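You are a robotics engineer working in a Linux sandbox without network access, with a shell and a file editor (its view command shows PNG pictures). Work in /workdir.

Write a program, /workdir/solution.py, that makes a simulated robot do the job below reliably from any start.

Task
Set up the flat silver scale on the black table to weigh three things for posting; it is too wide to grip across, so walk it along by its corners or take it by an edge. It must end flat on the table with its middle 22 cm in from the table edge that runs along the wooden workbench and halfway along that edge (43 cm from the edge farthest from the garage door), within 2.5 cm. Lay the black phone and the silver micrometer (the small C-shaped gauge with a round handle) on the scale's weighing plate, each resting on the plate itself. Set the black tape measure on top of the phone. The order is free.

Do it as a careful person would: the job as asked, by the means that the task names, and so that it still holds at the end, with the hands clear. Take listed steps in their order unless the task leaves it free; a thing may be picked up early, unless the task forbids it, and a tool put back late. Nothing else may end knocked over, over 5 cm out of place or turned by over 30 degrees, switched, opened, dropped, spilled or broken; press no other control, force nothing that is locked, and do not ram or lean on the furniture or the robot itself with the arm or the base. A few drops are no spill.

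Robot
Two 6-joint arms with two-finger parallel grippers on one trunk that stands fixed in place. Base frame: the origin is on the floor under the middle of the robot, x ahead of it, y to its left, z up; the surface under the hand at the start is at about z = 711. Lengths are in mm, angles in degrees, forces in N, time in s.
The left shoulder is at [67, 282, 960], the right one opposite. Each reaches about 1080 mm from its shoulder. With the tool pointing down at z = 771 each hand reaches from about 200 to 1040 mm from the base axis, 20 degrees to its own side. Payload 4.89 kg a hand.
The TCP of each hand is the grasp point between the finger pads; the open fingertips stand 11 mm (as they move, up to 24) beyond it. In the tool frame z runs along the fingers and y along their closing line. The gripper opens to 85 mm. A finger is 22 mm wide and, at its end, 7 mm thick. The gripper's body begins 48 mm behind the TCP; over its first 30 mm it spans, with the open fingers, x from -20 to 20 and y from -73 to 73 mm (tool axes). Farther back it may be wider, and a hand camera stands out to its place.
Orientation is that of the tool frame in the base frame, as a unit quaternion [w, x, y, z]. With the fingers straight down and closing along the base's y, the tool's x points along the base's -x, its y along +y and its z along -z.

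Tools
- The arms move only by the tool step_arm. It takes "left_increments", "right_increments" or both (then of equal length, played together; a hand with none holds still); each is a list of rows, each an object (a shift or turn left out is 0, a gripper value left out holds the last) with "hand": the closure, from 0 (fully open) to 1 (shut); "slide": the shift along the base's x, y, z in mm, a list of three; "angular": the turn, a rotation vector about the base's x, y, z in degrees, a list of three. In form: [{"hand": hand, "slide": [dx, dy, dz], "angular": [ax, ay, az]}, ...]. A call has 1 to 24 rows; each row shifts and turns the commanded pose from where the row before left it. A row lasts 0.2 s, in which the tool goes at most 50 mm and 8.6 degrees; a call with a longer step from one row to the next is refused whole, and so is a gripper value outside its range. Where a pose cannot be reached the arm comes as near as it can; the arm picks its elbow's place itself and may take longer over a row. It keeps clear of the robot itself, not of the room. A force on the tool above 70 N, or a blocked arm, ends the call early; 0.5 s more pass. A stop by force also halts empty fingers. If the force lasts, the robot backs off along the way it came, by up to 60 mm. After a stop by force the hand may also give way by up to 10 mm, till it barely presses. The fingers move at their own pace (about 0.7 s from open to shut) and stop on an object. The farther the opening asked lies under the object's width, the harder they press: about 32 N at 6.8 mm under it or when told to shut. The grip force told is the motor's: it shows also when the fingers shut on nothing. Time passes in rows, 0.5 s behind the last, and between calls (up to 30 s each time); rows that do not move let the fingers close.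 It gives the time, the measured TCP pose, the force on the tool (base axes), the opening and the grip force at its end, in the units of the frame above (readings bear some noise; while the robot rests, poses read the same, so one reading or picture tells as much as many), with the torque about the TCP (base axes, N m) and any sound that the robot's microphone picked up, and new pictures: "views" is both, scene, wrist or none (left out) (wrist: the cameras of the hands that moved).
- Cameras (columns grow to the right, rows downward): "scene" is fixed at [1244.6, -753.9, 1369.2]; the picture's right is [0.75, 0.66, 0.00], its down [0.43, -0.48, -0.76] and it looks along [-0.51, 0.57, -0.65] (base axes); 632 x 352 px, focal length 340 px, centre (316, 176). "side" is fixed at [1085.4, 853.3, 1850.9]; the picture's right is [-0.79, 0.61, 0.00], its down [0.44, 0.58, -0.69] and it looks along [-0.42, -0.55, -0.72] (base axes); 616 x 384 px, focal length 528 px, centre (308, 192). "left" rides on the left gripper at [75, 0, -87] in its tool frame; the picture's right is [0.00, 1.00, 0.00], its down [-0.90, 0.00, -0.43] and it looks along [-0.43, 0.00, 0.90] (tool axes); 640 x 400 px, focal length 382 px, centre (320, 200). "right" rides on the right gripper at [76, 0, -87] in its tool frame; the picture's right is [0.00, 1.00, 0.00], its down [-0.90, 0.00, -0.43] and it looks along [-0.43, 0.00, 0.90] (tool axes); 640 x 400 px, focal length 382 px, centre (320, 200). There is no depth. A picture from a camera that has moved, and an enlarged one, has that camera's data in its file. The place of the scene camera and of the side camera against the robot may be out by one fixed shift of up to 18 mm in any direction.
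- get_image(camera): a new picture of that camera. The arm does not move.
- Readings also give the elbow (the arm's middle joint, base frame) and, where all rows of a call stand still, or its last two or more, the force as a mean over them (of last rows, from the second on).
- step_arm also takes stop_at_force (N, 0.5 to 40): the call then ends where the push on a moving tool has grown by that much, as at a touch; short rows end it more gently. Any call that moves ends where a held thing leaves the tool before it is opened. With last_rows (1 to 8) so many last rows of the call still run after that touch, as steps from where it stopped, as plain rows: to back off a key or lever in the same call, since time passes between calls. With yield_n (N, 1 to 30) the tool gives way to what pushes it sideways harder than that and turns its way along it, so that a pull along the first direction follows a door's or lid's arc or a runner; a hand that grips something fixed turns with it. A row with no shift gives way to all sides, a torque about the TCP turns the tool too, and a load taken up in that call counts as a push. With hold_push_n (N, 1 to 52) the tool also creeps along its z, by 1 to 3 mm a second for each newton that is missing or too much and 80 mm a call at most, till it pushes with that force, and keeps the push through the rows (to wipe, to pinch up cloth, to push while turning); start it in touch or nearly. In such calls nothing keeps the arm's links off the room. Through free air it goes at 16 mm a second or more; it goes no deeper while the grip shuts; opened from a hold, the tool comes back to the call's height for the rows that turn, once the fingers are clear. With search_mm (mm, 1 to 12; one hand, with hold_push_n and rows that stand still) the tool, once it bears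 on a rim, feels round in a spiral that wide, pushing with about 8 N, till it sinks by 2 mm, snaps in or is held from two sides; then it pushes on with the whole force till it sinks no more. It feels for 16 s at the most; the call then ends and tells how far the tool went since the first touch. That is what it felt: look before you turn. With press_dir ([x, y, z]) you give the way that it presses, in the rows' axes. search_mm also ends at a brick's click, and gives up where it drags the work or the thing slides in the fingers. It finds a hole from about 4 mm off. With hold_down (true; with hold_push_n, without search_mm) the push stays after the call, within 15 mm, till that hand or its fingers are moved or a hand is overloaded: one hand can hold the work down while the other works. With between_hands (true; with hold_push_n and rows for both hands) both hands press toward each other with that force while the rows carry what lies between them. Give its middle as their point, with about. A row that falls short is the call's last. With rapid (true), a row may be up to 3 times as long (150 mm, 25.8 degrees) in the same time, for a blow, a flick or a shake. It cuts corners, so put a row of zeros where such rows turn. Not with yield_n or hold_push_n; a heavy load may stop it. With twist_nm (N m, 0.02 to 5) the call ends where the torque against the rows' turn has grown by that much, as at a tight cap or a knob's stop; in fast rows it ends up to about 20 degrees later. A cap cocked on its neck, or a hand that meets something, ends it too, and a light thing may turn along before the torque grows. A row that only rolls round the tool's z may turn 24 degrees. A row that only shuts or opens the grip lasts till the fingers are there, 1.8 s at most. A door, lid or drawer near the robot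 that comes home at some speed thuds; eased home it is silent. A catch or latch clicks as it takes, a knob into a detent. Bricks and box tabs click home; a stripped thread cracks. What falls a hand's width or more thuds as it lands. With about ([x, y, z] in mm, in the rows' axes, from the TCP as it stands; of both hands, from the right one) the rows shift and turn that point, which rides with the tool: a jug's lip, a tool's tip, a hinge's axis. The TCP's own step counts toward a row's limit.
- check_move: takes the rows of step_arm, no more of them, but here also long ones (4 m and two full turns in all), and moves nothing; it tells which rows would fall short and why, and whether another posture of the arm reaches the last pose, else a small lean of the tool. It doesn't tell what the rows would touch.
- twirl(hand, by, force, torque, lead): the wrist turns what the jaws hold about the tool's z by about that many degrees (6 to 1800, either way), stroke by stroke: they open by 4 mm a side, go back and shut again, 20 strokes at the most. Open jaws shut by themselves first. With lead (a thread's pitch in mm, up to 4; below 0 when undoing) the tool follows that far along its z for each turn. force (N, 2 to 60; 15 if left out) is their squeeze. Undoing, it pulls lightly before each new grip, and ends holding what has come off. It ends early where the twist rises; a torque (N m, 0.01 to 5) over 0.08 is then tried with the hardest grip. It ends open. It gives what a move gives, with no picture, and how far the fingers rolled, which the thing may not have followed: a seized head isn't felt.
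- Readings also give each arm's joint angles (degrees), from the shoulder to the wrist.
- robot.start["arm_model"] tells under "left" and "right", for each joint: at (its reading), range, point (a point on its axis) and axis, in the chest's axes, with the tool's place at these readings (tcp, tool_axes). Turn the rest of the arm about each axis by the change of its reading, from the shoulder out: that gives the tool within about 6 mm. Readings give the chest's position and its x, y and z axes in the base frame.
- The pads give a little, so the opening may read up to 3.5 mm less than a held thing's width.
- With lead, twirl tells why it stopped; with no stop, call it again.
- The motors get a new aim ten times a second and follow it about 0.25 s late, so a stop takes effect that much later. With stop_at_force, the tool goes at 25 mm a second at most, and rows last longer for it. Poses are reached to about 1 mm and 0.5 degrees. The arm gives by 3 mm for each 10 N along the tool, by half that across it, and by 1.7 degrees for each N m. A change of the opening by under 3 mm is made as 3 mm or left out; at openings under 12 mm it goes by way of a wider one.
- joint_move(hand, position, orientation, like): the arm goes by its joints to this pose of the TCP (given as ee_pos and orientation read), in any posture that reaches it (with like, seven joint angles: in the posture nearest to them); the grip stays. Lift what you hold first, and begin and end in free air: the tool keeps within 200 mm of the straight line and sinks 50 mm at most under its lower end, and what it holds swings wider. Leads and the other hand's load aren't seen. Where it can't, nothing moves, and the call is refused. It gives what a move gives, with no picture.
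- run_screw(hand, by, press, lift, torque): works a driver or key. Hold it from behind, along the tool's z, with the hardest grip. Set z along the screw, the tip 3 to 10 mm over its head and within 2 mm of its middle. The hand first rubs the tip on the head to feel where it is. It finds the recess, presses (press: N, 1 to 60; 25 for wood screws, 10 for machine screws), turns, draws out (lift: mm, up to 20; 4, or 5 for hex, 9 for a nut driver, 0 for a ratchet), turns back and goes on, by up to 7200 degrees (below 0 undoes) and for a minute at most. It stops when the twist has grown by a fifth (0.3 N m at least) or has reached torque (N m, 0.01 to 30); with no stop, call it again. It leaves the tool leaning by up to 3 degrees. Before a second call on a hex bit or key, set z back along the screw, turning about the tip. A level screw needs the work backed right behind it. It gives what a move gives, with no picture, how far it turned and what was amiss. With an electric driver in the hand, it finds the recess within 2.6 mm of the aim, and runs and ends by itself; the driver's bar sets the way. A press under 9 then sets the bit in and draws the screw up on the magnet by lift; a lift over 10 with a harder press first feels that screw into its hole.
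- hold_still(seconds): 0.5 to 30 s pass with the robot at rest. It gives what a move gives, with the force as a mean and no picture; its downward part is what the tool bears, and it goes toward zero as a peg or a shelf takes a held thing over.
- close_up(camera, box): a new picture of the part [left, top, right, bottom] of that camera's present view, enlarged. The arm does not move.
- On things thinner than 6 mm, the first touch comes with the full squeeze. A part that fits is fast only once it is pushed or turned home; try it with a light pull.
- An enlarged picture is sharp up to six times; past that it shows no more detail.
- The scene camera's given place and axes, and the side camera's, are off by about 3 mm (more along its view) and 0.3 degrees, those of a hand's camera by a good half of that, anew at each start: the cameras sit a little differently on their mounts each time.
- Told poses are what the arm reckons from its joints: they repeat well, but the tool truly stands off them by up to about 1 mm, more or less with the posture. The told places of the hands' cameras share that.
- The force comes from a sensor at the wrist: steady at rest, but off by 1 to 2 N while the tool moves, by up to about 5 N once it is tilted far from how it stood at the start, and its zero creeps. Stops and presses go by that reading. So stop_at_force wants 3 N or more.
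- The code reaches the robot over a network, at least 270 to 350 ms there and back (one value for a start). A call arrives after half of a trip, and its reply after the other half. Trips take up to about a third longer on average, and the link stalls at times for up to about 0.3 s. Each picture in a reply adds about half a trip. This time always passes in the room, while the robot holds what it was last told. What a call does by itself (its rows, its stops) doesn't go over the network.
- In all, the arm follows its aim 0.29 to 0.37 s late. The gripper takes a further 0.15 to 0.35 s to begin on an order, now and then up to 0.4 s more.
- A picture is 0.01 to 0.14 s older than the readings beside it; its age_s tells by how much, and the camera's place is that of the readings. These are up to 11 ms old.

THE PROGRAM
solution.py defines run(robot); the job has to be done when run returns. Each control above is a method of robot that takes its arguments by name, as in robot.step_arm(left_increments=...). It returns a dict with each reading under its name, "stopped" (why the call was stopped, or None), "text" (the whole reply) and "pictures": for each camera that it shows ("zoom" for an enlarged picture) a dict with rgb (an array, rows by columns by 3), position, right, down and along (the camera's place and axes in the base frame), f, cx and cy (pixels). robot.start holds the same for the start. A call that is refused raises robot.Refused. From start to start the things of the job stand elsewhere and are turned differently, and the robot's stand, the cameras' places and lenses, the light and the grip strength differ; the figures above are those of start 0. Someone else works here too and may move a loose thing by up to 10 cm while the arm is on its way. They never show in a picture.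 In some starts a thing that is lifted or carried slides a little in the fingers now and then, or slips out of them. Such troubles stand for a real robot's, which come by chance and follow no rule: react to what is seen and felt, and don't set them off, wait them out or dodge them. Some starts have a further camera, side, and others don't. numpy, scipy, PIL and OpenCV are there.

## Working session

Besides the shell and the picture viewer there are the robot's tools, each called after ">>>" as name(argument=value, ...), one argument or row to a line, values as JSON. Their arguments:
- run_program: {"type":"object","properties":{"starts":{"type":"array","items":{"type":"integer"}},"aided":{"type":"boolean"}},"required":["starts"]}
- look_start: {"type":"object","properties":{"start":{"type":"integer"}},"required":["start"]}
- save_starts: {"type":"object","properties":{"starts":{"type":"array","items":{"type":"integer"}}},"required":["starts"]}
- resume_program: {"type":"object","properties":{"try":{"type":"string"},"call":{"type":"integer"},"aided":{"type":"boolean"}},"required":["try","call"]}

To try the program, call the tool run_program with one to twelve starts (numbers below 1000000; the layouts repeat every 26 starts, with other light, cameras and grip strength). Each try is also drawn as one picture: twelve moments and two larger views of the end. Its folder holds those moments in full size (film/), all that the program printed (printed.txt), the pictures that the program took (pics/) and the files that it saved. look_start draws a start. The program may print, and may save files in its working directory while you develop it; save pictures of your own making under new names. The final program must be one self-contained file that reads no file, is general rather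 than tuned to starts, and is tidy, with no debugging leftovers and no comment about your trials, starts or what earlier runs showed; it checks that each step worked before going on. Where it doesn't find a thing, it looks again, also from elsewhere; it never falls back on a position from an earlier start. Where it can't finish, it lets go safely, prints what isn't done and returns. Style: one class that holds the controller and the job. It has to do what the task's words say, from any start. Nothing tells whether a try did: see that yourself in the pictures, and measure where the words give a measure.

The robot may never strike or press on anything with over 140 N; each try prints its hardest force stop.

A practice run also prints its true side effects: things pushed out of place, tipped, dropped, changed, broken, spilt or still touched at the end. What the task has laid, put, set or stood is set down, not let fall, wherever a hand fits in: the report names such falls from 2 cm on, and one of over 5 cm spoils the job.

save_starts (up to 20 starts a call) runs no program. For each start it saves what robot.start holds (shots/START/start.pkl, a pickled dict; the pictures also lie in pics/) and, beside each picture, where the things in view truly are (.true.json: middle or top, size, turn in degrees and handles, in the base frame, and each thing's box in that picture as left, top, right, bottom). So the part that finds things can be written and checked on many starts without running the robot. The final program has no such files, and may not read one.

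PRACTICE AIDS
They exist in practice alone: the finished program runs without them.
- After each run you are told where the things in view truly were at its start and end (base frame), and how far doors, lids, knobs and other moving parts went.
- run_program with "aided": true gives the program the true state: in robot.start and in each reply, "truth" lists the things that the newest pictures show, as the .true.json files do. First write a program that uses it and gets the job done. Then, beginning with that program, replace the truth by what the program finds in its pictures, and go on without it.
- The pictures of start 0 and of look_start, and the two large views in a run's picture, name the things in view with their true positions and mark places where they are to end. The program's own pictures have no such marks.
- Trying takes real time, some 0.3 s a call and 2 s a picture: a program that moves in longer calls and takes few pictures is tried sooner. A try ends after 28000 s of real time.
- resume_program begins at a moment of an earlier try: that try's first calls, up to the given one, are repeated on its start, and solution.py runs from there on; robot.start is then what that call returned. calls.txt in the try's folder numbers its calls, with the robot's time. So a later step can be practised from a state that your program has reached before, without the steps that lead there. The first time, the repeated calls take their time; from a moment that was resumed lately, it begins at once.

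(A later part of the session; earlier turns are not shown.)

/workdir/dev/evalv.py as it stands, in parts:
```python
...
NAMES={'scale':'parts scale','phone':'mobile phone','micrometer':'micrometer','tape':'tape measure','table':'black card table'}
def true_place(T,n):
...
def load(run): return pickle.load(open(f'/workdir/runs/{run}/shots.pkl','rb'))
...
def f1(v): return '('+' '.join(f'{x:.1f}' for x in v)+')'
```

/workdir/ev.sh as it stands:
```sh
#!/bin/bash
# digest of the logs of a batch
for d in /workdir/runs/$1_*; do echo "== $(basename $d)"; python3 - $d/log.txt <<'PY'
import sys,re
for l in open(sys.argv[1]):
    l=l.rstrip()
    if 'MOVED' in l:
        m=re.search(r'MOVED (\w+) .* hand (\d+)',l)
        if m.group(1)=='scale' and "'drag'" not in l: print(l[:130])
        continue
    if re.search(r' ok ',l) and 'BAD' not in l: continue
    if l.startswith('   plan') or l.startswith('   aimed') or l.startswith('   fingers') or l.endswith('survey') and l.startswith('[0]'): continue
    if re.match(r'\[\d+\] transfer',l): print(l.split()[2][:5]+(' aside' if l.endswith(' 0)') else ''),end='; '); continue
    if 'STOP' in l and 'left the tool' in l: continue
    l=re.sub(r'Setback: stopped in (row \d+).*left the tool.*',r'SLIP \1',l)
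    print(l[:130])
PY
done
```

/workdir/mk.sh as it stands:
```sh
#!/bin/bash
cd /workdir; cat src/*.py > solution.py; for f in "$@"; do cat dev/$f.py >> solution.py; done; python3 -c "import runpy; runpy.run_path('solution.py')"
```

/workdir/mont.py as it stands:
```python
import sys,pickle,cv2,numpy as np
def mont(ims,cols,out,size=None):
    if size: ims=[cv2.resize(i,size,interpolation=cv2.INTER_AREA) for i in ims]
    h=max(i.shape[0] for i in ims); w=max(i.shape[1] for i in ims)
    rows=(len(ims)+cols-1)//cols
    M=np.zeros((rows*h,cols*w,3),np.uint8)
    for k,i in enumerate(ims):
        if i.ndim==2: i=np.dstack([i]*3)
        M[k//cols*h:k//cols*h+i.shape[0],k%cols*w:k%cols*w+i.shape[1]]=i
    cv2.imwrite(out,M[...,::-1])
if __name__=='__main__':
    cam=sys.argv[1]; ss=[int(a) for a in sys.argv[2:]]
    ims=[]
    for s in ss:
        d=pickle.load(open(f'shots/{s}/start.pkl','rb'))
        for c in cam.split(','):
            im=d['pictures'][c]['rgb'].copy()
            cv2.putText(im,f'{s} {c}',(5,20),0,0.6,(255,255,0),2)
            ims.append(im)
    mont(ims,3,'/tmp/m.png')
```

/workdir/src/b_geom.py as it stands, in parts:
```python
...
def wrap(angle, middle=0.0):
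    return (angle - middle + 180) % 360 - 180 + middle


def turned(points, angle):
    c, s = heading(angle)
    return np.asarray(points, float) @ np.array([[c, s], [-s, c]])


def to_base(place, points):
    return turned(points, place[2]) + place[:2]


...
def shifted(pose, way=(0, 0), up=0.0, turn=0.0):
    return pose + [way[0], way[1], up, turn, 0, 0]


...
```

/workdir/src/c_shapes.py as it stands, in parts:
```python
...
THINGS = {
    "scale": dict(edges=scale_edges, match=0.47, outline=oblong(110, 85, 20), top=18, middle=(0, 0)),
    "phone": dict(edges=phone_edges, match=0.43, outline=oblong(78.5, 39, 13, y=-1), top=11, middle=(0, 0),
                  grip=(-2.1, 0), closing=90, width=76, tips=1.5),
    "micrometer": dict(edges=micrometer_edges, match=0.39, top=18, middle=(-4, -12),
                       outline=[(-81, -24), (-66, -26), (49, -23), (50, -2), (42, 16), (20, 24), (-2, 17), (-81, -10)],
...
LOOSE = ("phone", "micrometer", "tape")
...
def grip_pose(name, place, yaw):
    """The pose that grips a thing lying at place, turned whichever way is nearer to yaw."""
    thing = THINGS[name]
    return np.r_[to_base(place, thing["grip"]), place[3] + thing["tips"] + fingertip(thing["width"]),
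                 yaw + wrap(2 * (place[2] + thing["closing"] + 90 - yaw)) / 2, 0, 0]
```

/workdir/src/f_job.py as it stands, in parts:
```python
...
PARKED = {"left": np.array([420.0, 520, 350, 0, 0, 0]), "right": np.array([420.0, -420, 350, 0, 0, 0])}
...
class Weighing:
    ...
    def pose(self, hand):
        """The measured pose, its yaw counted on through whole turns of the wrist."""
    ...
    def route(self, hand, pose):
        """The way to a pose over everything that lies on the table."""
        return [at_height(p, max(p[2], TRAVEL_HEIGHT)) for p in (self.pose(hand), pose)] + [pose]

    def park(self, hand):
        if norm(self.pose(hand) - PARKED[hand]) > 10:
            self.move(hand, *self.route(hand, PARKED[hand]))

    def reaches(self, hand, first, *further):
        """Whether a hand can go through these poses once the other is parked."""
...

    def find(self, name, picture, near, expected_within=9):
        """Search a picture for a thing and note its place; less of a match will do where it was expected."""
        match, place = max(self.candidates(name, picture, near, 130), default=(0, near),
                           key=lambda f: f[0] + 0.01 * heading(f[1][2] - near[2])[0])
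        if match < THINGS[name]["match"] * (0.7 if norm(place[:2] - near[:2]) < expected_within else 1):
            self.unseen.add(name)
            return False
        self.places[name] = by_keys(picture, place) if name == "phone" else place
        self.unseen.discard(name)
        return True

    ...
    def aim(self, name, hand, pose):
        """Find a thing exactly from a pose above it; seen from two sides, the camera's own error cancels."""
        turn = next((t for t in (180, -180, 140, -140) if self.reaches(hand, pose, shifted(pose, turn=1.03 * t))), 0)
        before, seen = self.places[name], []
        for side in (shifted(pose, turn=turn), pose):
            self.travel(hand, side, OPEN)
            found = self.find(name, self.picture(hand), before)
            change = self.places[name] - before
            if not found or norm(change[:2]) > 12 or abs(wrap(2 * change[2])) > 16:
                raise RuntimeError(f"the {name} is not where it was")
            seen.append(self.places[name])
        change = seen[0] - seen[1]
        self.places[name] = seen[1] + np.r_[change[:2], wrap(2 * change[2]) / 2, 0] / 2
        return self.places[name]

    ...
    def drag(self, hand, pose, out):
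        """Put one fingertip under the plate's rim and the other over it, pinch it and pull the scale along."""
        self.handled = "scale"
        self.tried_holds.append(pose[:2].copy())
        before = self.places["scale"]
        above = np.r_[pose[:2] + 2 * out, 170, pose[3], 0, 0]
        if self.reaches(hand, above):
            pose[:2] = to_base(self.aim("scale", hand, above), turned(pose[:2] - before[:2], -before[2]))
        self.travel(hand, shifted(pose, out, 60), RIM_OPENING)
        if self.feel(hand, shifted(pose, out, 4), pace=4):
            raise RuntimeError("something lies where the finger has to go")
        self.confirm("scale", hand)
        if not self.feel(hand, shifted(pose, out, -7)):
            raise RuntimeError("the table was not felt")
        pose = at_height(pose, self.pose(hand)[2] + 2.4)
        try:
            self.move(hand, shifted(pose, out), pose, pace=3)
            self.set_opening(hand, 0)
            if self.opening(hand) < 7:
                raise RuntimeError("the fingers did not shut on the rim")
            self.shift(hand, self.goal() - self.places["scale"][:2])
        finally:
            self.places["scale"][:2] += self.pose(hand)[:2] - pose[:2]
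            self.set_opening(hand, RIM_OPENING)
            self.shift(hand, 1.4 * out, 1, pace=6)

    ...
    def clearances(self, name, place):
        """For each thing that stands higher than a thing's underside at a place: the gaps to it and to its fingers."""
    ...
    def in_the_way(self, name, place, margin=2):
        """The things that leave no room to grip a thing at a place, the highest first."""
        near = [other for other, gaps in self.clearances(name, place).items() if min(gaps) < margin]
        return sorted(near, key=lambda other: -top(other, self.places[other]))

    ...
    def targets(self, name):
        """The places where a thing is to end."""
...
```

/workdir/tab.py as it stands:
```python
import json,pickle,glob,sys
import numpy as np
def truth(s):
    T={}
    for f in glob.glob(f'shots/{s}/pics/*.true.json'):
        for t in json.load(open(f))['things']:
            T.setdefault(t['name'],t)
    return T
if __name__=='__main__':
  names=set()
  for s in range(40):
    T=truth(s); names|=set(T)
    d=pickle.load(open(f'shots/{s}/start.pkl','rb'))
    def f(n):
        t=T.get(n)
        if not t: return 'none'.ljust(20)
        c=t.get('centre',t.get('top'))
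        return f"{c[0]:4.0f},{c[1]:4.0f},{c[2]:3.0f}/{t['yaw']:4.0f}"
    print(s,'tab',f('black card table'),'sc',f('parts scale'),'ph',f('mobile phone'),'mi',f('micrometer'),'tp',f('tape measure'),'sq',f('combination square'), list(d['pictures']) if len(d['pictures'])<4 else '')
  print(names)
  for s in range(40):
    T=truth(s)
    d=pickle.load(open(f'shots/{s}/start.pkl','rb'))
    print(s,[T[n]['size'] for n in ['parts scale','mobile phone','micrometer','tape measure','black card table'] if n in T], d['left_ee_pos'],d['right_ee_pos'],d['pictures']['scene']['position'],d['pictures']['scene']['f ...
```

View /tmp/m.png

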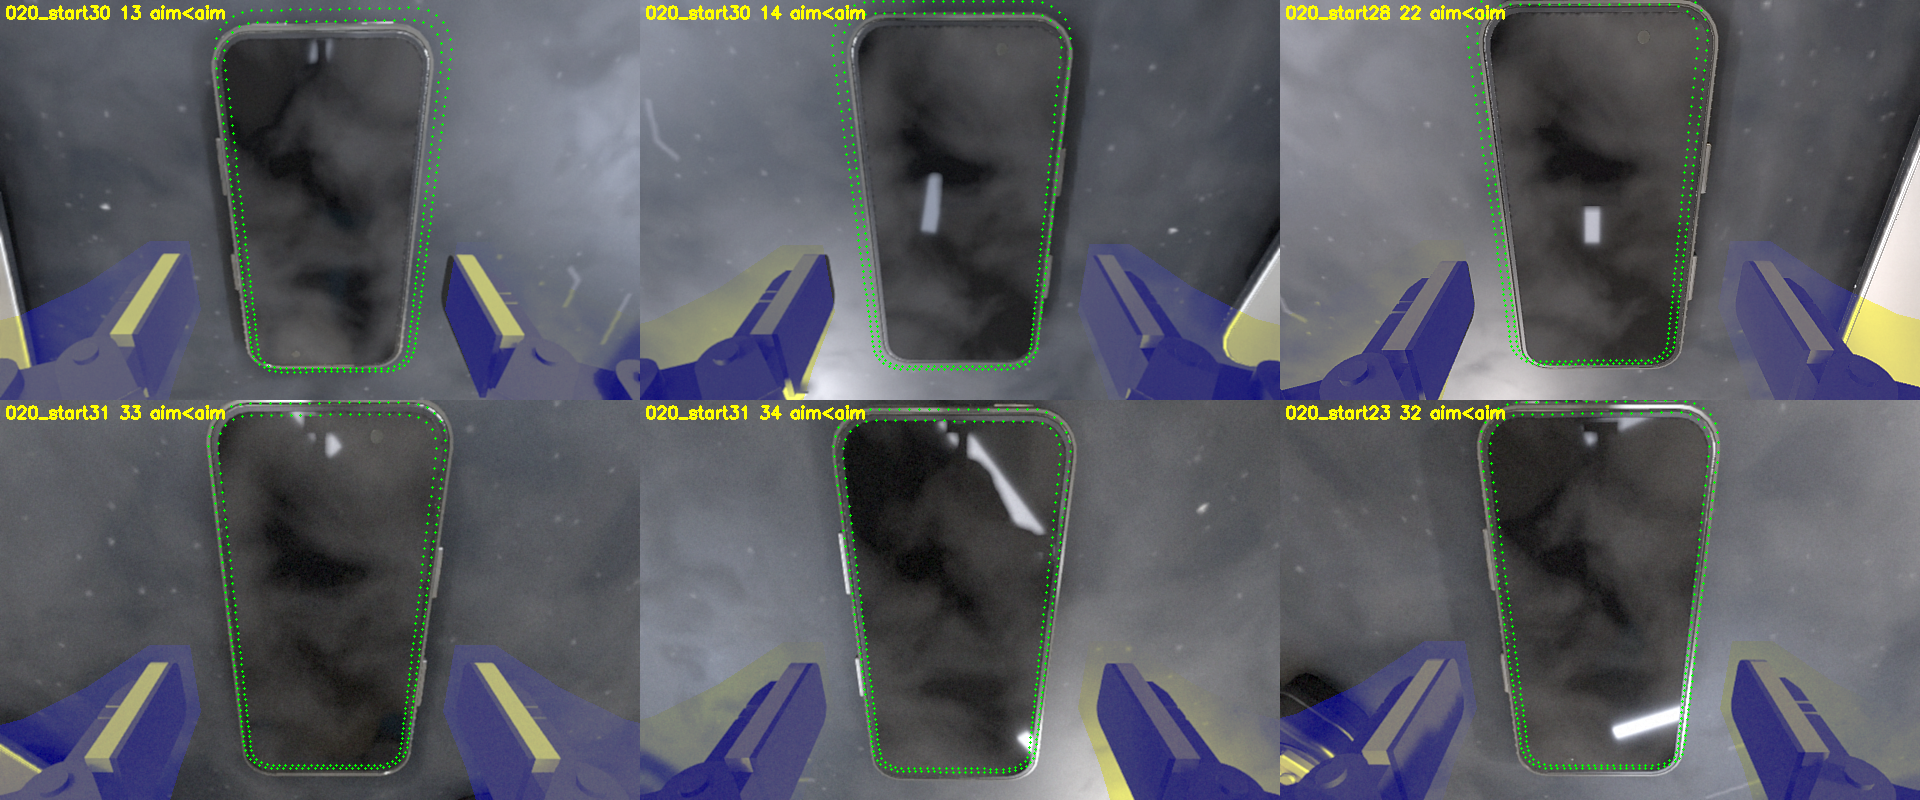

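```bash
cd /workdir && cat > dev/shut.py <<'E'
# how far a thing moved as the fingers shut on it, in its own frame
import sys,pickle,glob,numpy as np
sys.path.insert(0,'dev')
from evalv import *
for d in sorted(sum((glob.glob(f'/workdir/runs/{a}_*') for a in sys.argv[1:]),[])):
    T=pickle.load(open(d+'/track.pkl','rb')); out=[]
    for i,(n,who,r,th) in enumerate(T):
        if 'set_opening' in who and 'grip' in who and 'travel' not in who:
            for k in LOOSE:
                a,b=T[i-1][3][k],th[k]
                if not a or not b: continue
                pa,pb=true_place({NAMES[k]:a},k),true_place({NAMES[k]:b},k)
                h=min(PARKED,key=lambda h:norm(np.array(r[h+'_ee_pos'][:2])-pa[:2]))
                if norm(np.array(r[h+'_ee_pos'][:2])-to_base(pa,THINGS[k]['grip']))<12:
                    out.append(f"{k[:5]} mv{f1(np.r_[turned((pb-pa)[:2],-pa[2]),wrap(pb[2]-pa[2])])} tcp{f1(turned(np.array(r[h+'_ee_pos'][:2])-pb[:2],-pb[2])-THINGS[k]['grip'])} w{r[h+'_grip_width']:.1f}")
    print(d[-11:],'; '.join(o for o in out if o[:5] in ('phone',)))
E
python3 dev/shut.py 020
```

```text
020_start23 phone mv(0.0 0.0 0.0) tcp(1.5 -1.2) w76.7; phone mv(0.0 0.0 0.0) tcp(0.8 -1.1) w76.7; phone mv(0.9 0.4 0.0) tcp(1.1 -1.0) w77.2
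020_start26 phone mv(0.2 1.0 0.0) tcp(-0.3 -1.2) w77.0
020_start27 phone mv(-0.5 1.9 0.0) tcp(0.9 -1.5) w76.8; phone mv(-0.2 1.0 -1.0) tcp(1.1 -1.1) w76.8
020_start28 phone mv(-0.0 -1.0 0.0) tcp(-1.2 -0.8) w76.8
020_start29 phone mv(-0.6 1.3 0.0) tcp(1.3 -1.0) w76.8
020_start30 phone mv(-0.3 -2.0 -1.0) tcp(-1.7 -1.6) w76.9
020_start31 phone mv(0.1 1.4 0.0) tcp(2.6 -0.7) w76.8
020_start32 phone mv(0.0 0.0 0.0) tcp(-0.6 -0.8) w77.2
```

```bash
cd /workdir && python3 - <<'E'
import re
p='src/f_job.py'; s=open(p).read()
s=s.replace("above = np.r_[pose[:2] + 2 * out, 170, pose[3], 0, 0]","above = np.r_[(pose[:2] + before[:2]) / 2, 170, pose[3], 0, 0]")
s=s.replace("def find(self, name, picture, near, expected_within=9):","def find(self, name, picture, near, expected_within=12):")
s=s.replace("""            change = self.places[name] - before
            if not found or norm(change[:2]) > 12""","""            change = self.places[name] - before
            if not found or norm(change[:2]) > 12""")
open(p,'w').write(s)
p='src/c_shapes.py'; s=open(p).read()
s=s.replace("grip=(-2.1, 0)","grip=(-2.5, 0)")
open(p,'w').write(s)
E
cat dev/x5.py; ./mk.sh log x5
```

```text
# injected drops near the rim
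MOST_STEPS=50
class Inject(Logged):
    left={'phone':2,'micrometer':2,'tape':2}
    def carry(s,n,hand,start,target,turn):
        s.job=(n,target,turn,start) if target[3]>0 and s.places[n][3]==0 and s.left[n] else None
        try: super().carry(n,hand,start,target,turn)
        finally: s.job=None
    job=None; rng=None
    def move(s,hand,*path,pace=45):
        if not s.job or pace!=20: return super().move(hand,*path,pace=pace)
        if s.rng is None: s.rng=np.random.default_rng(int(abs(s.robot.start['right_ee_pos'][1])*10)+int(s.robot.start['pictures']['left']['rgb'].sum()))
        n,target,turn,start=s.job; s.left[n]-=1; place=s.places[n]; rows=s.rows(hand,path,pace)
        ov=s.rng.uniform(-15,{'phone':45,'micrometer':55,'tape':50}[n])
        for k in range(len(rows)):
            p=place+np.r_[np.sum([r['slide'][:2] for r in rows[:k+1]],0),sum(r['angular'][2] for r in rows[:k+1]),0]; p[:2]=start[:2]+(p-place)[:2]+turned(place[:2]-start[:2],p[2]-place[2])
            if abs(p[2]-place[2]-turn)<1 and gap(footprint(n,p),footprint('scale',s.places['scale']))<-ov: break
        rows=rows[:k+1]
        if len(rows)>24: s.play(hand,rows[:-24]); rows=rows[-24:]
        rows[-1]['hand']=1-wide_opening(n)/OPEN
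        s.play(hand,rows+[] ); s.job=None
        raise RuntimeError(f'INJECTED {n} {ov:.0f}')
Logged=Inject
```

>>> run_program(
  starts=[33,34,35,36,37,38],
  aided=true,
)

```text
start 33: the program ran to its end; ended at 966 s after 734 calls; force stops 0; side effects: none; picture: runs/021_start33/film.png
truly, at the start (base frame, mm): parts scale middle [936.0, 54.0, 720.0], turned 90.0 degrees; black card table top [716.0, -16.0, 711.0], turned 90.0 degrees; mobile phone middle [711.0, -35.0, 716.0], turned 104.0 degrees; parts scale pan top [918.0, 54.0, 729.0], turned 90.0 degrees; micrometer middle [322.0, 283.0, 718.0], turned 149.0 degrees; tape measure middle [597.0, -77.0, 728.0], turned 111.0 degrees; sway bar middle [868.0, -440.0, 757.0], turned 99.0 degrees; tape lock slide middle [624.0, -70.0, 725.0], slid to 0.0 (shut 0.0, open 6.0); tape hook middle [614.0, -55.0, 725.0], slid to -0.0 (shut 0.0, open 210.0); loom connector middle [928.0, -270.0, 802.0], turned to -1.1 degrees (shut -15.0, open 60.0); short bush bracket middle [427.0, -369.0, 780.0], turned to 0.0 degrees (shut 0.0, open 45.0); yellow square head middle [438.0, -140.0, 721.0], slid to -0.0 (shut -20.0, open 301.0); phone power key middle [744.0, -4.0, 717.0], slid to -0.0 (shut 0.0, open 1.0); square lock nut middle [429.0, -129.0, 724.0], turned to 180.0 degrees (shut 0.0, open 180.0); loom tail middle [973.0, -323.0, 800.0], turned to 0.0 degrees (shut -50.0, open 50.0); test supply middle [613.0, 590.0, 763.0], turned 90.0 degrees
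truly, at the end (base frame, mm): parts scale middle [717.0, 193.0, 720.0], turned 88.0 degrees; black card table top [716.0, -16.0, 711.0], turned 90.0 degrees; mobile phone middle [698.0, 160.0, 734.0], turned 177.0 degrees; parts scale pan top [699.0, 194.0, 729.0], turned 88.0 degrees; micrometer middle [322.0, 283.0, 718.0], turned 149.0 degrees; tape measure middle [597.0, -77.0, 728.0], turned 111.0 degrees; short bush bracket middle [427.0, -369.0, 780.0], turned to 0.0 degrees (shut 0.0, open 45.0); test supply plug middle [467.0, 720.0, 811.0], turned 90.0 degrees; far sway bar arm middle [334.0, -494.0, 753.0], turned to -0.1 degrees (shut 0.0, open 25.0); test supply middle [613.0, 590.0, 763.0], turned 90.0 degrees; blue bleed nipple cap middle [677.0, -420.0, 788.0], turned 99.0 degrees; micrometer spindle middle [329.0, 299.0, 718.0], slid to 2.0 (shut 0.0, open 25.0); micrometer thimble middle [370.0, 274.0, 720.0], turned to 1442.6 degrees (shut 0.0, open 18000.0); micrometer ratchet middle [394.0, 260.0, 721.0], turned to 0.0 degrees (shut 0.0, open 360.0); test supply power key middle [695.0, 626.0, 738.0], slid to -0.0 (shut 0.0, open 2.0); yellow square head middle [438.0, -140.0, 721.0], slid to -0.0 (shut -20.0, open 301.0)
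truly, parts that move: tape lock slide slides from 0 (shut) to 6 (open) mm: 0 at the start, 0 to 0 on the way, 0 at the end; tape hook slides from 0 (shut) to 210 (open) mm: -0 at the start, -0 to -0 on the way, -0 at the end; loom connector turns from -15 (shut) to 60 (open) degrees: -1.1 at the start, -1.1 to -1.1 on the way, -1.1 at the end; short bush bracket turns from 0 (shut) to 45 (open) degrees: 0 at the start, 0 to 0 on the way, 0 at the end; yellow square head slides from -20 (shut) to 301 (open) mm: -0 at the start, -0 to -0 on the way, -0 at the end; phone power key slides from 0 (shut) to 1 (open) mm: -0 at the start, -0 to -0 on the way, -0 at the end; square lock nut turns from 0 (shut) to 180 (open) degrees: 180 at the start, 180 to 180 on the way, 180 at the end; loom tail turns from -50 (shut) to 50 (open) degrees: 0 at the start, 0 to 0 on the way, 0 at the end

start 34: the program ran to its end; ended at 918 s after 483 calls; force stops 0; side effects: none; picture: runs/021_start34/film.png
truly, at the start (base frame, mm): parts scale middle [816.0, 219.0, 720.0], turned 90.0 degrees; black card table top [716.0, -66.0, 711.0], turned 90.0 degrees; mobile phone middle [713.0, -64.0, 716.0], turned 9.0 degrees; parts scale pan top [798.0, 219.0, 729.0], turned 90.0 degrees; micrometer middle [449.0, 219.0, 718.0], turned 93.0 degrees; tape measure middle [556.0, -144.0, 728.0], turned 115.0 degrees; phone volume key middle [692.0, -107.0, 717.0], slid to -0.0 (shut 0.0, open 1.0); tape lock slide middle [583.0, -135.0, 725.0], slid to 0.0 (shut 0.0, open 6.0); phone power key middle [741.0, -99.0, 717.0], slid to -0.0 (shut 0.0, open 1.0); tape hook middle [572.0, -121.0, 725.0], slid to -0.0 (shut 0.0, open 210.0); test supply middle [613.0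, 540.0, 763.0], turned 90.0 degrees; micrometer spindle middle [466.0, 222.0, 718.0], slid to 2.0 (shut 0.0, open 25.0); sway bar middle [868.0, -490.0, 757.0], turned 99.0 degrees; loom connector middle [928.0, -320.0, 802.0], turned to -1.1 degrees (shut -15.0, open 60.0); micrometer thimble middle [468.0, 174.0, 720.0], turned to 1438.1 degrees (shut 0.0, open 18000.0); yellow square head middle [438.0, -190.0, 721.0], slid to 0.0 (shut -20.0, open 301.0)
truly, at the end (base frame, mm): parts scale middle [716.0, 140.0, 720.0], turned 89.0 degrees; black card table top [716.0, -66.0, 711.0], turned 90.0 degrees; mobile phone middle [698.0, 105.0, 734.0], turned -1.0 degrees; parts scale pan top [698.0, 140.0, 729.0], turned 89.0 degrees; micrometer middle [713.0, 181.0, 736.0], turned -1.0 degrees; tape measure middle [697.0, 116.0, 756.0], turned 180.0 degrees; short bush bracket middle [427.0, -419.0, 780.0], turned to 0.0 degrees (shut 0.0, open 45.0); test supply plug middle [467.0, 670.0, 811.0], turned 90.0 degrees; far sway bar arm middle [334.0, -544.0, 753.0], turned to -0.1 degrees (shut 0.0, open 25.0); test supply middle [613.0, 540.0, 763.0], turned 90.0 degrees; test supply cord middle [497.0, 643.0, 731.0]; blue bleed nipple cap middle [677.0, -470.0, 788.0], turned 99.0 degrees; yellow square head middle [438.0, -190.0, 721.0], slid to 0.0 (shut -20.0, open 301.0); square lock nut middle [429.0, -179.0, 724.0], turned to 180.0 degrees (shut 0.0, open 180.0); test supply power key middle [695.0, 576.0, 738.0], slid to -0.0 (shut 0.0, open 2.0)
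truly, parts that move: phone volume key slides from 0 (shut) to 1 (open) mm: -0 at the start, -0 to -0 on the way, -0 at the end; tape lock slide slides from 0 (shut) to 6 (open) mm: 0 at the start, 0 to 0 on the way, 0 at the end; phone power key slides from 0 (shut) to 1 (open) mm: -0 at the start, -0 to -0 on the way, -0 at the end; tape hook slides from 0 (shut) to 210 (open) mm: -0 at the start, -0 to -0 on the way, -0 at the end; micrometer spindle slides from 0 (shut) to 25 (open) mm: 2 at the start, 1.9 to 2 on the way, 1.9 at the end; loom connector turns from -15 (shut) to 60 (open) degrees: -1.1 at the start, -1.1 to -1.1 on the way, -1.1 at the end; micrometer thimble turns from 0 (shut) to 18000 (open) degrees: 1438.1 at the start, 1393.7 to 1454.4 on the way, 1394 at the end; yellow square head slides from -20 (shut) to 301 (open) mm: 0 at the start, 0 to 0 on the way, 0 at the end

start 35: the program ran to its end; ended at 1079 s after 583 calls; force stops 0; side effects: none; picture: runs/021_start35/film.png
truly, at the start (base frame, mm): parts scale middle [1008.0, 261.0, 720.0], turned 90.0 degrees; black card table top [666.0, -66.0, 711.0], turned 90.0 degrees; mobile phone middle [709.0, -37.0, 716.0], turned -2.0 degrees; parts scale pan top [990.0, 261.0, 729.0], turned 90.0 degrees; micrometer middle [495.0, 261.0, 718.0], turned 118.0 degrees; tape measure middle [557.0, -91.0, 728.0], turned 165.0 degrees; phone volume key middle [679.0, -75.0, 717.0], slid to -0.0 (shut 0.0, open 1.0); phone power key middle [729.0, -77.0, 717.0], slid to -0.0 (shut 0.0, open 1.0); test supply middle [563.0, 540.0, 763.0], turned 90.0 degrees; loom connector middle [878.0, -320.0, 802.0], turned to -1.1 degrees (shut -15.0, open 60.0); test supply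 power key middle [645.0, 576.0, 738.0], slid to -0.0 (shut 0.0, open 2.0); sway bar middle [819.0, -490.0, 757.0], turned 99.0 degrees; red test probe middle [800.0, 497.0, 722.0], turned -90.0 degrees; caliper slider middle [953.0, -146.0, 719.0], slid to 55.0 (shut 0.0, open 150.0); loom tail middle [923.0, -372.0, 800.0], turned to 0.0 degrees (shut -50.0, open 50.0); dial caliper middle [971.0, -154.0, 714.0], turned 10.0 degrees
truly, at the end (base frame, mm): parts scale middle [670.0, 146.0, 720.0], turned 91.0 degrees; black card table top [666.0, -66.0, 711.0], turned 90.0 degrees; mobile phone middle [651.0, 111.0, 734.0], turned 1.0 degrees; parts scale pan top [652.0, 145.0, 729.0], turned 91.0 degrees; micrometer middle [668.0, 190.0, 736.0], turned 0.0 degrees; tape measure middle [654.0, 112.0, 756.0], turned 176.0 degrees; short bush bracket middle [377.0, -419.0, 780.0], turned to 0.0 degrees (shut 0.0, open 45.0); test supply plug middle [417.0, 670.0, 811.0], turned 90.0 degrees; test supply middle [563.0, 540.0, 763.0], turned 90.0 degrees; blue bleed nipple cap middle [627.0, -470.0, 788.0], turned 99.0 degrees; test supply cord middle [447.0, 643.0, 731.0]; far sway bar arm middle [284.0, -543.0, 753.0], turned to -0.1 degrees (shut 0.0, open 25.0); test supply power key middle [645.0, 576.0, 738.0], slid to -0.0 (shut 0.0, open 2.0); yellow square head middle [388.0, -190.0, 721.0], slid to -0.0 (shut -20.0, open 301.0); square lock nut middle [379.0, -178.0, 724.0], turned to 180.0 degrees (shut 0.0, open 180.0)
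truly, parts that move: phone volume key slides from 0 (shut) to 1 (open) mm: -0 at the start, -0 to -0 on the way, -0 at the end; phone power key slides from 0 (shut) to 1 (open) mm: -0 at the start, -0 to -0 on the way, -0 at the end; loom connector turns from -15 (shut) to 60 (open) degrees: -1.1 at the start, -1.1 to -1.1 on the way, -1.1 at the end; test supply power key slides from 0 (shut) to 2 (open) mm: -0 at the start, -0 to -0 on the way, -0 at the end; caliper slider slides from 0 (shut) to 150 (open) mm: 55 at the start, 55 to 55 on the way, 55 at the end; loom tail turns from -50 (shut) to 50 (open) degrees: 0 at the start, 0 to 0 on the way, 0 at the end; short bush bracket turns from 0 (shut) to 45 (open) degrees: 0 at the start, 0 to 0 on the way, 0 at the end; far sway bar arm turns from 0 (shut) to 25 (open) degrees: -0.1 at the start, -0.1 to -0.1 on the way, -0.1 at the end

start 36: the program ran to its end; ended at 845 s after 462 calls; force stops 0; side effects: none; picture: runs/021_start36/film.png
truly, at the start (base frame, mm): parts scale middle [898.0, 229.0, 720.0], turned 90.0 degrees; black card table top [666.0, -66.0, 711.0], turned 90.0 degrees; mobile phone middle [731.0, -66.0, 716.0], turned 97.0 degrees; parts scale pan top [880.0, 229.0, 729.0], turned 90.0 degrees; micrometer middle [404.0, 226.0, 718.0], turned -3.0 degrees; tape measure middle [601.0, -109.0, 728.0], turned -154.0 degrees; loom connector middle [878.0, -320.0, 802.0], turned to -1.1 degrees (shut -15.0, open 60.0); sway bar middle [818.0, -490.0, 757.0], turned 99.0 degrees; loom tail middle [923.0, -373.0, 800.0], turned to 0.0 degrees (shut -50.0, open 50.0); test supply middle [563.0, 540.0, 763.0], turned 90.0 degrees; caliper slider middle [953.0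, -147.0, 719.0], slid to 55.0 (shut 0.0, open 150.0); test supply power key middle [645.0, 576.0, 738.0], slid to -0.0 (shut 0.0, open 2.0); dial caliper middle [971.0, -155.0, 714.0], turned 10.0 degrees; caliper thumb wheel middle [983.0, -155.0, 715.0], turned to 573.0 degrees (shut -20.0, open 1600.0); red test probe middle [800.0, 497.0, 722.0], turned -90.0 degrees; yellow square head middle [388.0, -190.0, 721.0], slid to -0.0 (shut -20.0, open 301.0)
truly, at the end (base frame, mm): parts scale middle [668.0, 146.0, 720.0], turned 91.0 degrees; black card table top [666.0, -66.0, 711.0], turned 90.0 degrees; mobile phone middle [652.0, 112.0, 734.0], turned -179.0 degrees; parts scale pan top [650.0, 145.0, 729.0], turned 91.0 degrees; micrometer middle [662.0, 192.0, 736.0], turned 0.0 degrees; tape measure middle [656.0, 113.0, 756.0], turned -177.0 degrees; short bush bracket middle [377.0, -419.0, 780.0], turned to 0.0 degrees (shut 0.0, open 45.0); test supply plug middle [417.0, 670.0, 811.0], turned 90.0 degrees; test supply middle [563.0, 540.0, 763.0], turned 90.0 degrees; blue bleed nipple cap middle [627.0, -470.0, 788.0], turned 99.0 degrees; test supply cord middle [447.0, 643.0, 731.0]; far sway bar arm middle [284.0, -544.0, 753.0], turned to -0.1 degrees (shut 0.0, open 25.0); test supply power key middle [645.0, 576.0, 738.0], slid to -0.0 (shut 0.0, open 2.0); yellow square head middle [388.0, -190.0, 721.0], slid to -0.0 (shut -20.0, open 301.0); square lock nut middle [379.0, -179.0, 724.0], turned to 180.0 degrees (shut 0.0, open 180.0)
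truly, parts that move: loom connector turns from -15 (shut) to 60 (open) degrees: -1.1 at the start, -1.1 to -1.1 on the way, -1.1 at the end; loom tail turns from -50 (shut) to 50 (open) degrees: 0 at the start, 0 to 0 on the way, 0 at the end; caliper slider slides from 0 (shut) to 150 (open) mm: 55 at the start, 55 to 55 on the way, 55 at the end; test supply power key slides from 0 (shut) to 2 (open) mm: -0 at the start, -0 to -0 on the way, -0 at the end; caliper thumb wheel turns from -20 (shut) to 1600 (open) degrees: 573 at the start, 573 to 573 on the way, 573 at the end; yellow square head slides from -20 (shut) to 301 (open) mm: -0 at the start, -0 to -0 on the way, -0 at the end; short bush bracket turns from 0 (shut) to 45 (open) degrees: 0 at the start, 0 to 0 on the way, 0 at the end; far sway bar arm turns from 0 (shut) to 25 (open) degrees: -0.1 at the start, -0.1 to -0.1 on the way, -0.1 at the end

start 37: the program ran to its end; ended at 764 s after 402 calls; force stops 0; side effects: none; picture: runs/021_start37/film.png
truly, at the start (base frame, mm): parts scale middle [970.0, 201.0, 720.0], turned 90.0 degrees; black card table top [616.0, -66.0, 711.0], turned 90.0 degrees; mobile phone middle [651.0, -87.0, 716.0], turned 56.0 degrees; parts scale pan top [952.0, 201.0, 729.0], turned 90.0 degrees; micrometer middle [464.0, 195.0, 718.0], turned 80.0 degrees; tape measure middle [481.0, -120.0, 728.0], turned 90.0 degrees; tape lock slide middle [509.0, -124.0, 725.0], slid to 0.0 (shut 0.0, open 6.0); tape hook middle [505.0, -105.0, 725.0], slid to -0.0 (shut 0.0, open 210.0); phone volume key middle [668.0, -132.0, 717.0], slid to -0.0 (shut 0.0, open 1.0); test supply middle [513.0, 540.0, 763.0], turned 90.0 degrees; red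 test probe middle [750.0, 497.0, 722.0], turned -90.0 degrees; sway bar middle [768.0, -490.0, 757.0], turned 99.0 degrees; loom connector middle [828.0, -320.0, 802.0], turned to -1.1 degrees (shut -15.0, open 60.0); blue bleed nipple cap middle [577.0, -470.0, 788.0], turned 99.0 degrees; yellow square head middle [338.0, -190.0, 721.0], slid to -0.0 (shut -20.0, open 301.0); two-core probe lead middle [682.0, 657.0, 714.0]
truly, at the end (base frame, mm): parts scale middle [616.0, 148.0, 720.0], turned 88.0 degrees; black card table top [616.0, -66.0, 711.0], turned 90.0 degrees; mobile phone middle [597.0, 115.0, 734.0], turned 178.0 degrees; parts scale pan top [598.0, 149.0, 729.0], turned 88.0 degrees; micrometer middle [613.0, 193.0, 736.0], turned -2.0 degrees; tape measure middle [585.0, 107.0, 756.0], turned 90.0 degrees; test supply plug middle [367.0, 670.0, 811.0], turned 90.0 degrees; short bush bracket middle [327.0, -419.0, 780.0], turned to 0.0 degrees (shut 0.0, open 45.0); test supply middle [513.0, 540.0, 763.0], turned 90.0 degrees; blue bleed nipple cap middle [577.0, -470.0, 788.0], turned 99.0 degrees; far sway bar arm middle [234.0, -544.0, 753.0], turned to -0.1 degrees (shut 0.0, open 25.0); yellow square head middle [338.0, -190.0, 721.0], slid to -0.0 (shut -20.0, open 301.0); sway bar middle [768.0, -490.0, 757.0], turned 99.0 degrees; square lock nut middle [329.0, -179.0, 724.0], turned to 180.0 degrees (shut 0.0, open 180.0)
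truly, parts that move: tape lock slide slides from 0 (shut) to 6 (open) mm: 0 at the start, 0 to 0 on the way, 0 at the end; tape hook slides from 0 (shut) to 210 (open) mm: -0 at the start, -0 to -0 on the way, -0 at the end; phone volume key slides from 0 (shut) to 1 (open) mm: -0 at the start, -0 to -0 on the way, -0 at the end; loom connector turns from -15 (shut) to 60 (open) degrees: -1.1 at the start, -1.1 to -1.1 on the way, -1.1 at the end; yellow square head slides from -20 (shut) to 301 (open) mm: -0 at the start, -0 to -0 on the way, -0 at the end; short bush bracket turns from 0 (shut) to 45 (open) degrees: 0 at the start, 0 to 0 on the way, 0 at the end; far sway bar arm turns from 0 (shut) to 25 (open) degrees: -0.1 at the start, -0.1 to -0.1 on the way, -0.1 at the end; micrometer thimble turns from 0 (shut) to 18000 (open) degrees: 1441.2 at the start, 1393.3 to 1739.1 on the way, 1739.1 at the end

start 38: the program ran to its end; ended at 877 s after 455 calls; force stops 0; side effects: none; picture: runs/021_start38/film.png
truly, at the start (base frame, mm): parts scale middle [901.0, 343.0, 720.0], turned 90.0 degrees; black card table top [666.0, -16.0, 711.0], turned 90.0 degrees; mobile phone middle [788.0, 11.0, 716.0], turned 178.0 degrees; parts scale pan top [883.0, 343.0, 729.0], turned 90.0 degrees; micrometer middle [351.0, 314.0, 718.0], turned 159.0 degrees; tape measure middle [652.0, -70.0, 728.0], turned -90.0 degrees; tape lock slide middle [624.0, -67.0, 725.0], slid to 0.0 (shut 0.0, open 6.0); tape hook middle [628.0, -85.0, 725.0], slid to -0.0 (shut 0.0, open 210.0); test supply middle [563.0, 590.0, 763.0], turned 90.0 degrees; test supply power key middle [645.0, 626.0, 738.0], slid to -0.0 (shut 0.0, open 2.0); loom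 connector middle [878.0, -270.0, 802.0], turned to -1.1 degrees (shut -15.0, open 60.0); test supply plug middle [417.0, 720.0, 811.0], turned 90.0 degrees; sway bar middle [818.0, -440.0, 757.0], turned 99.0 degrees; red test probe middle [800.0, 547.0, 722.0], turned -90.0 degrees; yellow square head middle [388.0, -140.0, 721.0], slid to -0.0 (shut -20.0, open 301.0); combination square middle [381.0, 10.0, 717.0], turned 76.0 degrees
truly, at the end (base frame, mm): parts scale middle [665.0, 200.0, 720.0], turned 93.0 degrees; black card table top [666.0, -16.0, 711.0], turned 90.0 degrees; mobile phone middle [647.0, 166.0, 734.0], turned -178.0 degrees; parts scale pan top [647.0, 199.0, 729.0], turned 93.0 degrees; micrometer middle [658.0, 244.0, 736.0], turned 3.0 degrees; tape measure middle [641.0, 165.0, 756.0], turned -91.0 degrees; short bush bracket middle [377.0, -369.0, 780.0], turned to 0.0 degrees (shut 0.0, open 45.0); test supply plug middle [417.0, 720.0, 811.0], turned 90.0 degrees; test supply middle [563.0, 590.0, 763.0], turned 90.0 degrees; blue bleed nipple cap middle [627.0, -420.0, 788.0], turned 99.0 degrees; far sway bar arm middle [284.0, -494.0, 753.0], turned to -0.1 degrees (shut 0.0, open 25.0); test supply cord middle [447.0, 693.0, 731.0]; test supply power key middle [645.0, 626.0, 738.0], slid to -0.0 (shut 0.0, open 2.0); yellow square head middle [388.0, -140.0, 721.0], slid to -0.0 (shut -20.0, open 301.0); square lock nut middle [379.0, -129.0, 724.0], turned to 180.0 degrees (shut 0.0, open 180.0)
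truly, parts that move: tape lock slide slides from 0 (shut) to 6 (open) mm: 0 at the start, 0 to 0 on the way, 0 at the end; tape hook slides from 0 (shut) to 210 (open) mm: -0 at the start, -0 to -0 on the way, -0 at the end; test supply power key slides from 0 (shut) to 2 (open) mm: -0 at the start, -0 to -0 on the way, -0 at the end; loom connector turns from -15 (shut) to 60 (open) degrees: -1.1 at the start, -1.1 to -1.1 on the way, -1.1 at the end; yellow square head slides from -20 (shut) to 301 (open) mm: -0 at the start, -0 to -0 on the way, -0 at the end; short bush bracket turns from 0 (shut) to 45 (open) degrees: 0 at the start, 0 to 0 on the way, 0 at the end; far sway bar arm turns from 0 (shut) to 25 (open) degrees: -0.1 at the start, -0.1 to -0.1 on the way, -0.1 at the end; micrometer thimble turns from 0 (shut) to 18000 (open) degrees: 1441.2 at the start, 1423.3 to 1492.2 on the way, 1483.4 at the end
```

```bash
cd /workdir && ./ev.sh 021 | cut -c1-150 | awk '/== 021_start34/{exit} {print}' | head -70; grep -h "aimed scale" runs/021_*/log.txt; grep -h "aim scale" runs/021_*/log.txt | awk '{print $5,$6}' | tr '\n' ';'
```

```text
== 021_start33
phone aside; [117] drag left (822 114 32 -90 35 0) way (-223 142)
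phone; Setback: INJECTED phone 2
  [166] #28 look phone ok 0.66 (726 69 358 0) err (-14.2 7.9 -179.8 0.0) BAD
phone; [166] PUSH phone (740 61 178 0) tilt 0 gap 6 off scale
  [179] #29 look phone ok 0.66 (724 68 358 0) err (-15.8 7.5 -179.8 0.0) BAD
[179] DRAW phone (740 61 178 0) tilt 0 gap 6
phone; Setback: INJECTED phone 34
  [217] #34 look phone ok 0.51 (753 92 178 0) err (8.1 0.8 0.2 0.0) BAD tilt 20
phone; [217] PUSH phone (745 91 178 0) tilt 20 gap -24 off scale
[232] DRAW phone (747 61 -179 0) tilt 0 gap 3
phone; micro; Setback: no hand reaches both the micrometer and its place
micro; Setback: no hand reaches both the micrometer and its place
micro; Setback: no hand reaches both the micrometer and its place
micro; Setback: no hand reaches both the micrometer and its place
micro; Setback: no hand reaches both the micrometer and its place
micro; Setback: no hand reaches both the micrometer and its place
micro; Setback: no hand reaches both the micrometer and its place
micro; Setback: no hand reaches both the micrometer and its place
micro; Setback: no hand reaches both the micrometer and its place
micro; Setback: no hand reaches both the micrometer and its place
micro; Setback: no hand reaches both the micrometer and its place
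micro; Setback: no hand reaches both the micrometer and its place
micro; Setback: no hand reaches both the micrometer and its place
micro; Setback: no hand reaches both the micrometer and its place
micro; Setback: no hand reaches both the micrometer and its place
micro; Setback: no hand reaches both the micrometer and its place
micro; Setback: no hand reaches both the micrometer and its place
micro; Setback: no hand reaches both the micrometer and its place
micro; Setback: no hand reaches both the micrometer and its place
micro; Setback: no hand reaches both the micrometer and its place
micro; Setback: no hand reaches both the micrometer and its place
micro; Setback: no hand reaches both the micrometer and its place
micro; Setback: no hand reaches both the micrometer and its place
micro; Setback: no hand reaches both the micrometer and its place
micro; Setback: no hand reaches both the micrometer and its place
micro; Setback: no hand reaches both the micrometer and its place
micro; Setback: no hand reaches both the micrometer and its place
micro; Setback: no hand reaches both the micrometer and its place
micro; Setback: no hand reaches both the micrometer and its place
micro; Setback: no hand reaches both the micrometer and its place
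micro; Setback: no hand reaches both the micrometer and its place
micro; Setback: no hand reaches both the micrometer and its place
micro; Setback: no hand reaches both the micrometer and its place
micro; Setback: no hand reaches both the micrometer and its place
micro; Setback: no hand reaches both the micrometer and its place
micro; Setback: no hand reaches both the micrometer and its place
micro; Setback: no hand reaches both the micrometer and its place
micro; Setback: no hand reaches both the micrometer and its place
micro; Setback: no hand reaches both the micrometer and its place
micro; Setback: no hand reaches both the micrometer and its place
micro; Setback: no hand reaches both the micrometer and its place
micro; Setback: no hand reaches both the micrometer and its place
Not done: micrometer, tape
table err (-1.9 2.4 0.1 0.0) real 527 cpu 41
   aimed scale err (0.3 0.6 0.3)
   aimed scale err (-0.7 2.3 0.1)
   aimed scale err (-0.8 1.9 0.3)
   aimed scale err (-1.4 -0.3 0.0)
   aimed scale err (-1.4 -0.1 0.2)
   aimed scale err (-1.1 1.4 0.1)
   aimed scale err (-0.6 -0.7 0.0)
   aimed scale err (-0.5 0.9 -0.0)
ok 0.58;ok 0.77;ok 0.80;ok 0.61;ok 0.81;ok 0.64;ok 0.82;ok 0.61;ok 0.80;ok 0.58;ok 0.57;ok 0.56;ok 0.76;ok 0.56;ok 0.47;ok 0.59;
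```

```bash
cd /workdir && ./ev.sh 021 | cut -c1-130 | awk '/== 021_start34/{p=1} p' | grep -v "survey .* MISS" | head -130
```

```text
== 021_start34
[47] drag right (731 128 32 0 -0 35) way (-102 -80)
phone; Setback: INJECTED phone 1
phone; [90] PUSH phone (704 24 -1 0) tilt 15 gap -7 off scale
[103] DRAW phone (704 17 -1 0) tilt 0 gap 0
phone; Setback: INJECTED phone -2
phone; [138] PUSH phone (675 24 -1 0) tilt 15 gap -6 off scale
[150] DRAW phone (675 17 -1 0) tilt 0 gap 1
phone; micro; Setback: INJECTED micrometer 25
phone; phone; micro; [269] PUSH micrometer (592 197 -6 6) tilt 10 gap -35 off scale
[281] DRAW micrometer (557 198 -4 0) tilt 3 gap 0
micro; Setback: INJECTED micrometer -1
micro; tape; Setback: INJECTED tape 39
  [375] #52 look tape MISS 0.34 (788 132 270 18) err (125.6 93.8 145.3 24.0) BAD tilt 34
[375] survey
  [404] #58 survey tape ok 0.40 (662 29 124 0) err (-0.2 -8.9 -1.1 6.0) BAD tilt 34
tape; [404] PUSH tape (662 38 125 -6) tilt 34 gap -24 off phone
[416] DRAW tape (662 17 102 0) tilt 0 gap 3
tape; Setback: INJECTED tape 5
tape;   [464] #66 aim tape ok 0.35 (705 14 180 0) err (-0.0 -9.6 1.0 0.0) BAD tilt 19
Done.
table err (-3.5 -6.8 -0.1 0.0) real 555 cpu 41
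== 021_start35
micro aside; [120] drag left (892 226 32 -90 35 -0) way (-341 -116)
Setback: something lies where the finger has to go
[140] drag left (826 207 32 -90 35 0) way (-275 -98)
phone; Setback: INJECTED phone 17
phone; [190] PUSH phone (681 30 1 0) tilt 15 gap -7 off scale
[203] DRAW phone (682 22 1 0) tilt 0 gap 1
phone; Setback: INJECTED phone 7
phone; [237] PUSH phone (673 25 1 0) tilt 14 gap -2 off scale
[249] DRAW phone (673 22 1 0) tilt 0 gap 1
phone; micro; Setback: INJECTED micrometer 23
micro; [314] PUSH micrometer (535 239 7 -9) tilt 25 gap -8 off scale
[326] DRAW micrometer (534 245 10 0) tilt 3 gap -0
micro; Setback: INJECTED micrometer -14
micro; SLIP row 1
micro; tape; SLIP row 5
tape; Setback: INJECTED tape 42
  [463] #69 look tape MISS 0.34 (624 34 177 0) err (0.5 -11.9 -0.7 1.0) BAD tilt 37
[463] survey
  [492] #75 survey tape ok 0.37 (624 36 177 0) err (0.8 -9.9 -0.9 1.0) BAD tilt 37
tape; [492] PUSH tape (623 46 178 -1) tilt 37 gap -19 off phone
tape; [508] PUSH tape (625 27 -178 -2) tilt 10 gap 1 off scale
[520] DRAW tape (623 26 -180 0) tilt 0 gap 2
tape; Setback: INJECTED tape 29
tape; Done.
table err (-0.3 2.1 0.1 0.0) real 681 cpu 51
== 021_start36
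[50] drag left (783 187 32 -90 35 -0) way (-233 -84)
phone; Setback: INJECTED phone 41
  [99] #16 look phone MISS 0.41 (673 35 -0 0) err (2.8 1.8 179.0 0.0) BAD tilt 16
[99] survey
phone; [128] PUSH phone (670 24 -179 0) tilt 14 gap -3 off scale
[140] DRAW phone (672 16 -178 0) tilt 0 gap 4
phone; Setback: INJECTED phone 18
phone; [177] PUSH phone (694 31 -179 0) tilt 15 gap -9 off scale
[190] DRAW phone (697 17 -177 0) tilt 0 gap 2
phone; micro; Setback: INJECTED micrometer -10
micro; [254] DRAW micrometer (493 214 1 0) tilt 3 gap 14
micro; Setback: INJECTED micrometer 39
micro; tape; Setback: INJECTED tape 11
tape; [342] PUSH tape (635 31 -162 -3) tilt 20 gap -8 off scale
tape; Setback: INJECTED tape 33
  [382] #57 look tape MISS 0.37 (638 54 -2 0) err (-0.5 9.0 -179.7 1.0) BAD tilt 35
[382] survey
  [411] #63 survey tape ok 0.39 (643 35 178 0) err (3.8 -10.4 -0.1 1.0) BAD tilt 35
tape; [411] PUSH tape (639 45 178 -1) tilt 35 gap -18 off phone
[423] DRAW tape (643 26 -178 0) tilt 0 gap 2
tape; Done.
table err (-2.4 0.2 0.0 0.0) real 508 cpu 42
== 021_start37
micro aside; [85] drag left (856 183 32 -90 35 0) way (-355 -57)
phone; Setback: INJECTED phone 24
  [135] #20 look phone ok 0.54 (607 38 180 0) err (-9.1 7.6 0.0 0.0) BAD tilt 16
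phone; [135] PUSH phone (616 30 -180 0) tilt 16 gap -11 off scale
[147] DRAW phone (618 15 -178 0) tilt 0 gap 2
  [150] MOVED scale (621 144 0 0)->(613 194 -2 0) tilt 0 hand 147 w 85/0 in ['travel', 'set_opening', 'set_opening']
phone; Setback: INJECTED phone 38
phone aside; [182] DRAW phone (592 62 179 0) tilt 0 gap 7
phone aside; [222] drag right (615 105 32 -2 1 35) way (3 -49)
phone; micro; Setback: INJECTED micrometer -13
micro; Setback: INJECTED micrometer 8
micro; [324] PUSH micrometer (494 252 1 -9) tilt 24 gap -7 off scale
[336] DRAW micrometer (494 255 7 0) tilt 2 gap -1
micro; tape; Setback: INJECTED tape 15
Done.
table err (-0.9 0.9 0.1 0.0) real 499 cpu 34
== 021_start38
[91] drag left (786 283 32 -90 35 0) way (-236 -147)
phone; Setback: INJECTED phone 3
phone; [141] PUSH phone (730 74 -179 0) tilt 0 gap 1 off scale
  [146] MOVED scale (666 199 0 0)->(679 283 4 0) tilt 0 hand 80 w 0/85 in ['push_off', 'touch_down', 'feel']
[155] DRAW phone (730 74 -179 0) tilt 0 gap 84
phone; Setback: INJECTED phone 32
phone aside; [222] drag right (665 193 32 4 -2 35) way (-14 -87)
phone; micro; Setback: INJECTED micrometer -12
micro; [302] PUSH micrometer (499 279 2 0) tilt 2 gap 3 off scale
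[314] DRAW micrometer (499 279 2 0) tilt 2 gap 3
micro; Setback: INJECTED micrometer 15
micro; [350] PUSH micrometer (527 290 5 -10) tilt 25 gap -10 off scale
[362] DRAW micrometer (527 296 9 0) tilt 3 gap -1
micro; tape; Setback: INJECTED tape 43
tape; Done.
table err (-2.0 2.0 0.1 0.0) real 512 cpu 42
```

```bash
cd /workdir && cat > dev/x6.py <<'E'

def run(robot):
    j=Weighing(robot); j.park('right'); j.park('left')
    for x,y in [(305,290),(250,230),(200,230),(220,320),(400,300),(700,235),(700,110)]:
        out=''
        for yaw in range(-270,271,30):
            p=np.array([x,y,20.,yaw,0,0]); out+='#' if j.reaches('left',p,shifted(p,up=60)) else '.'
        print(x,y,out)
    j.places={'scale':np.array([717,193,-2,0.]),'phone':np.array([698,160,177,18.]),'micrometer':np.array([322,283,149,0.]),'tape':np.array([597,-77,111,0.])}
    t=j.targets('micrometer'); print(t, j.in_the_way('micrometer',t[0]), j.clearances('micrometer',t[0]))
    for near in (-180,0,180):
        s=grip_pose('micrometer',j.places['micrometer'],near); turn=wrap(t[0][2]-149); e=grip_pose('micrometer',t[0],s[3]+turn)
        path = [shifted(pose, up=up, turn=spare) for pose in (s, e) for up, spare in [(60, 6), (-6, -6), (60, 0)]]
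        rows=j.rows('left',j.route('left',path[0])+path[1:],200,70)
        try: print(s.round(),e.round(),len(rows),robot.check_move(left_increments=rows)['text'][:400])
        except robot.Refused as x: print('refused',len(rows),x)
E
./mk.sh x6
```

```text
(no output)
```

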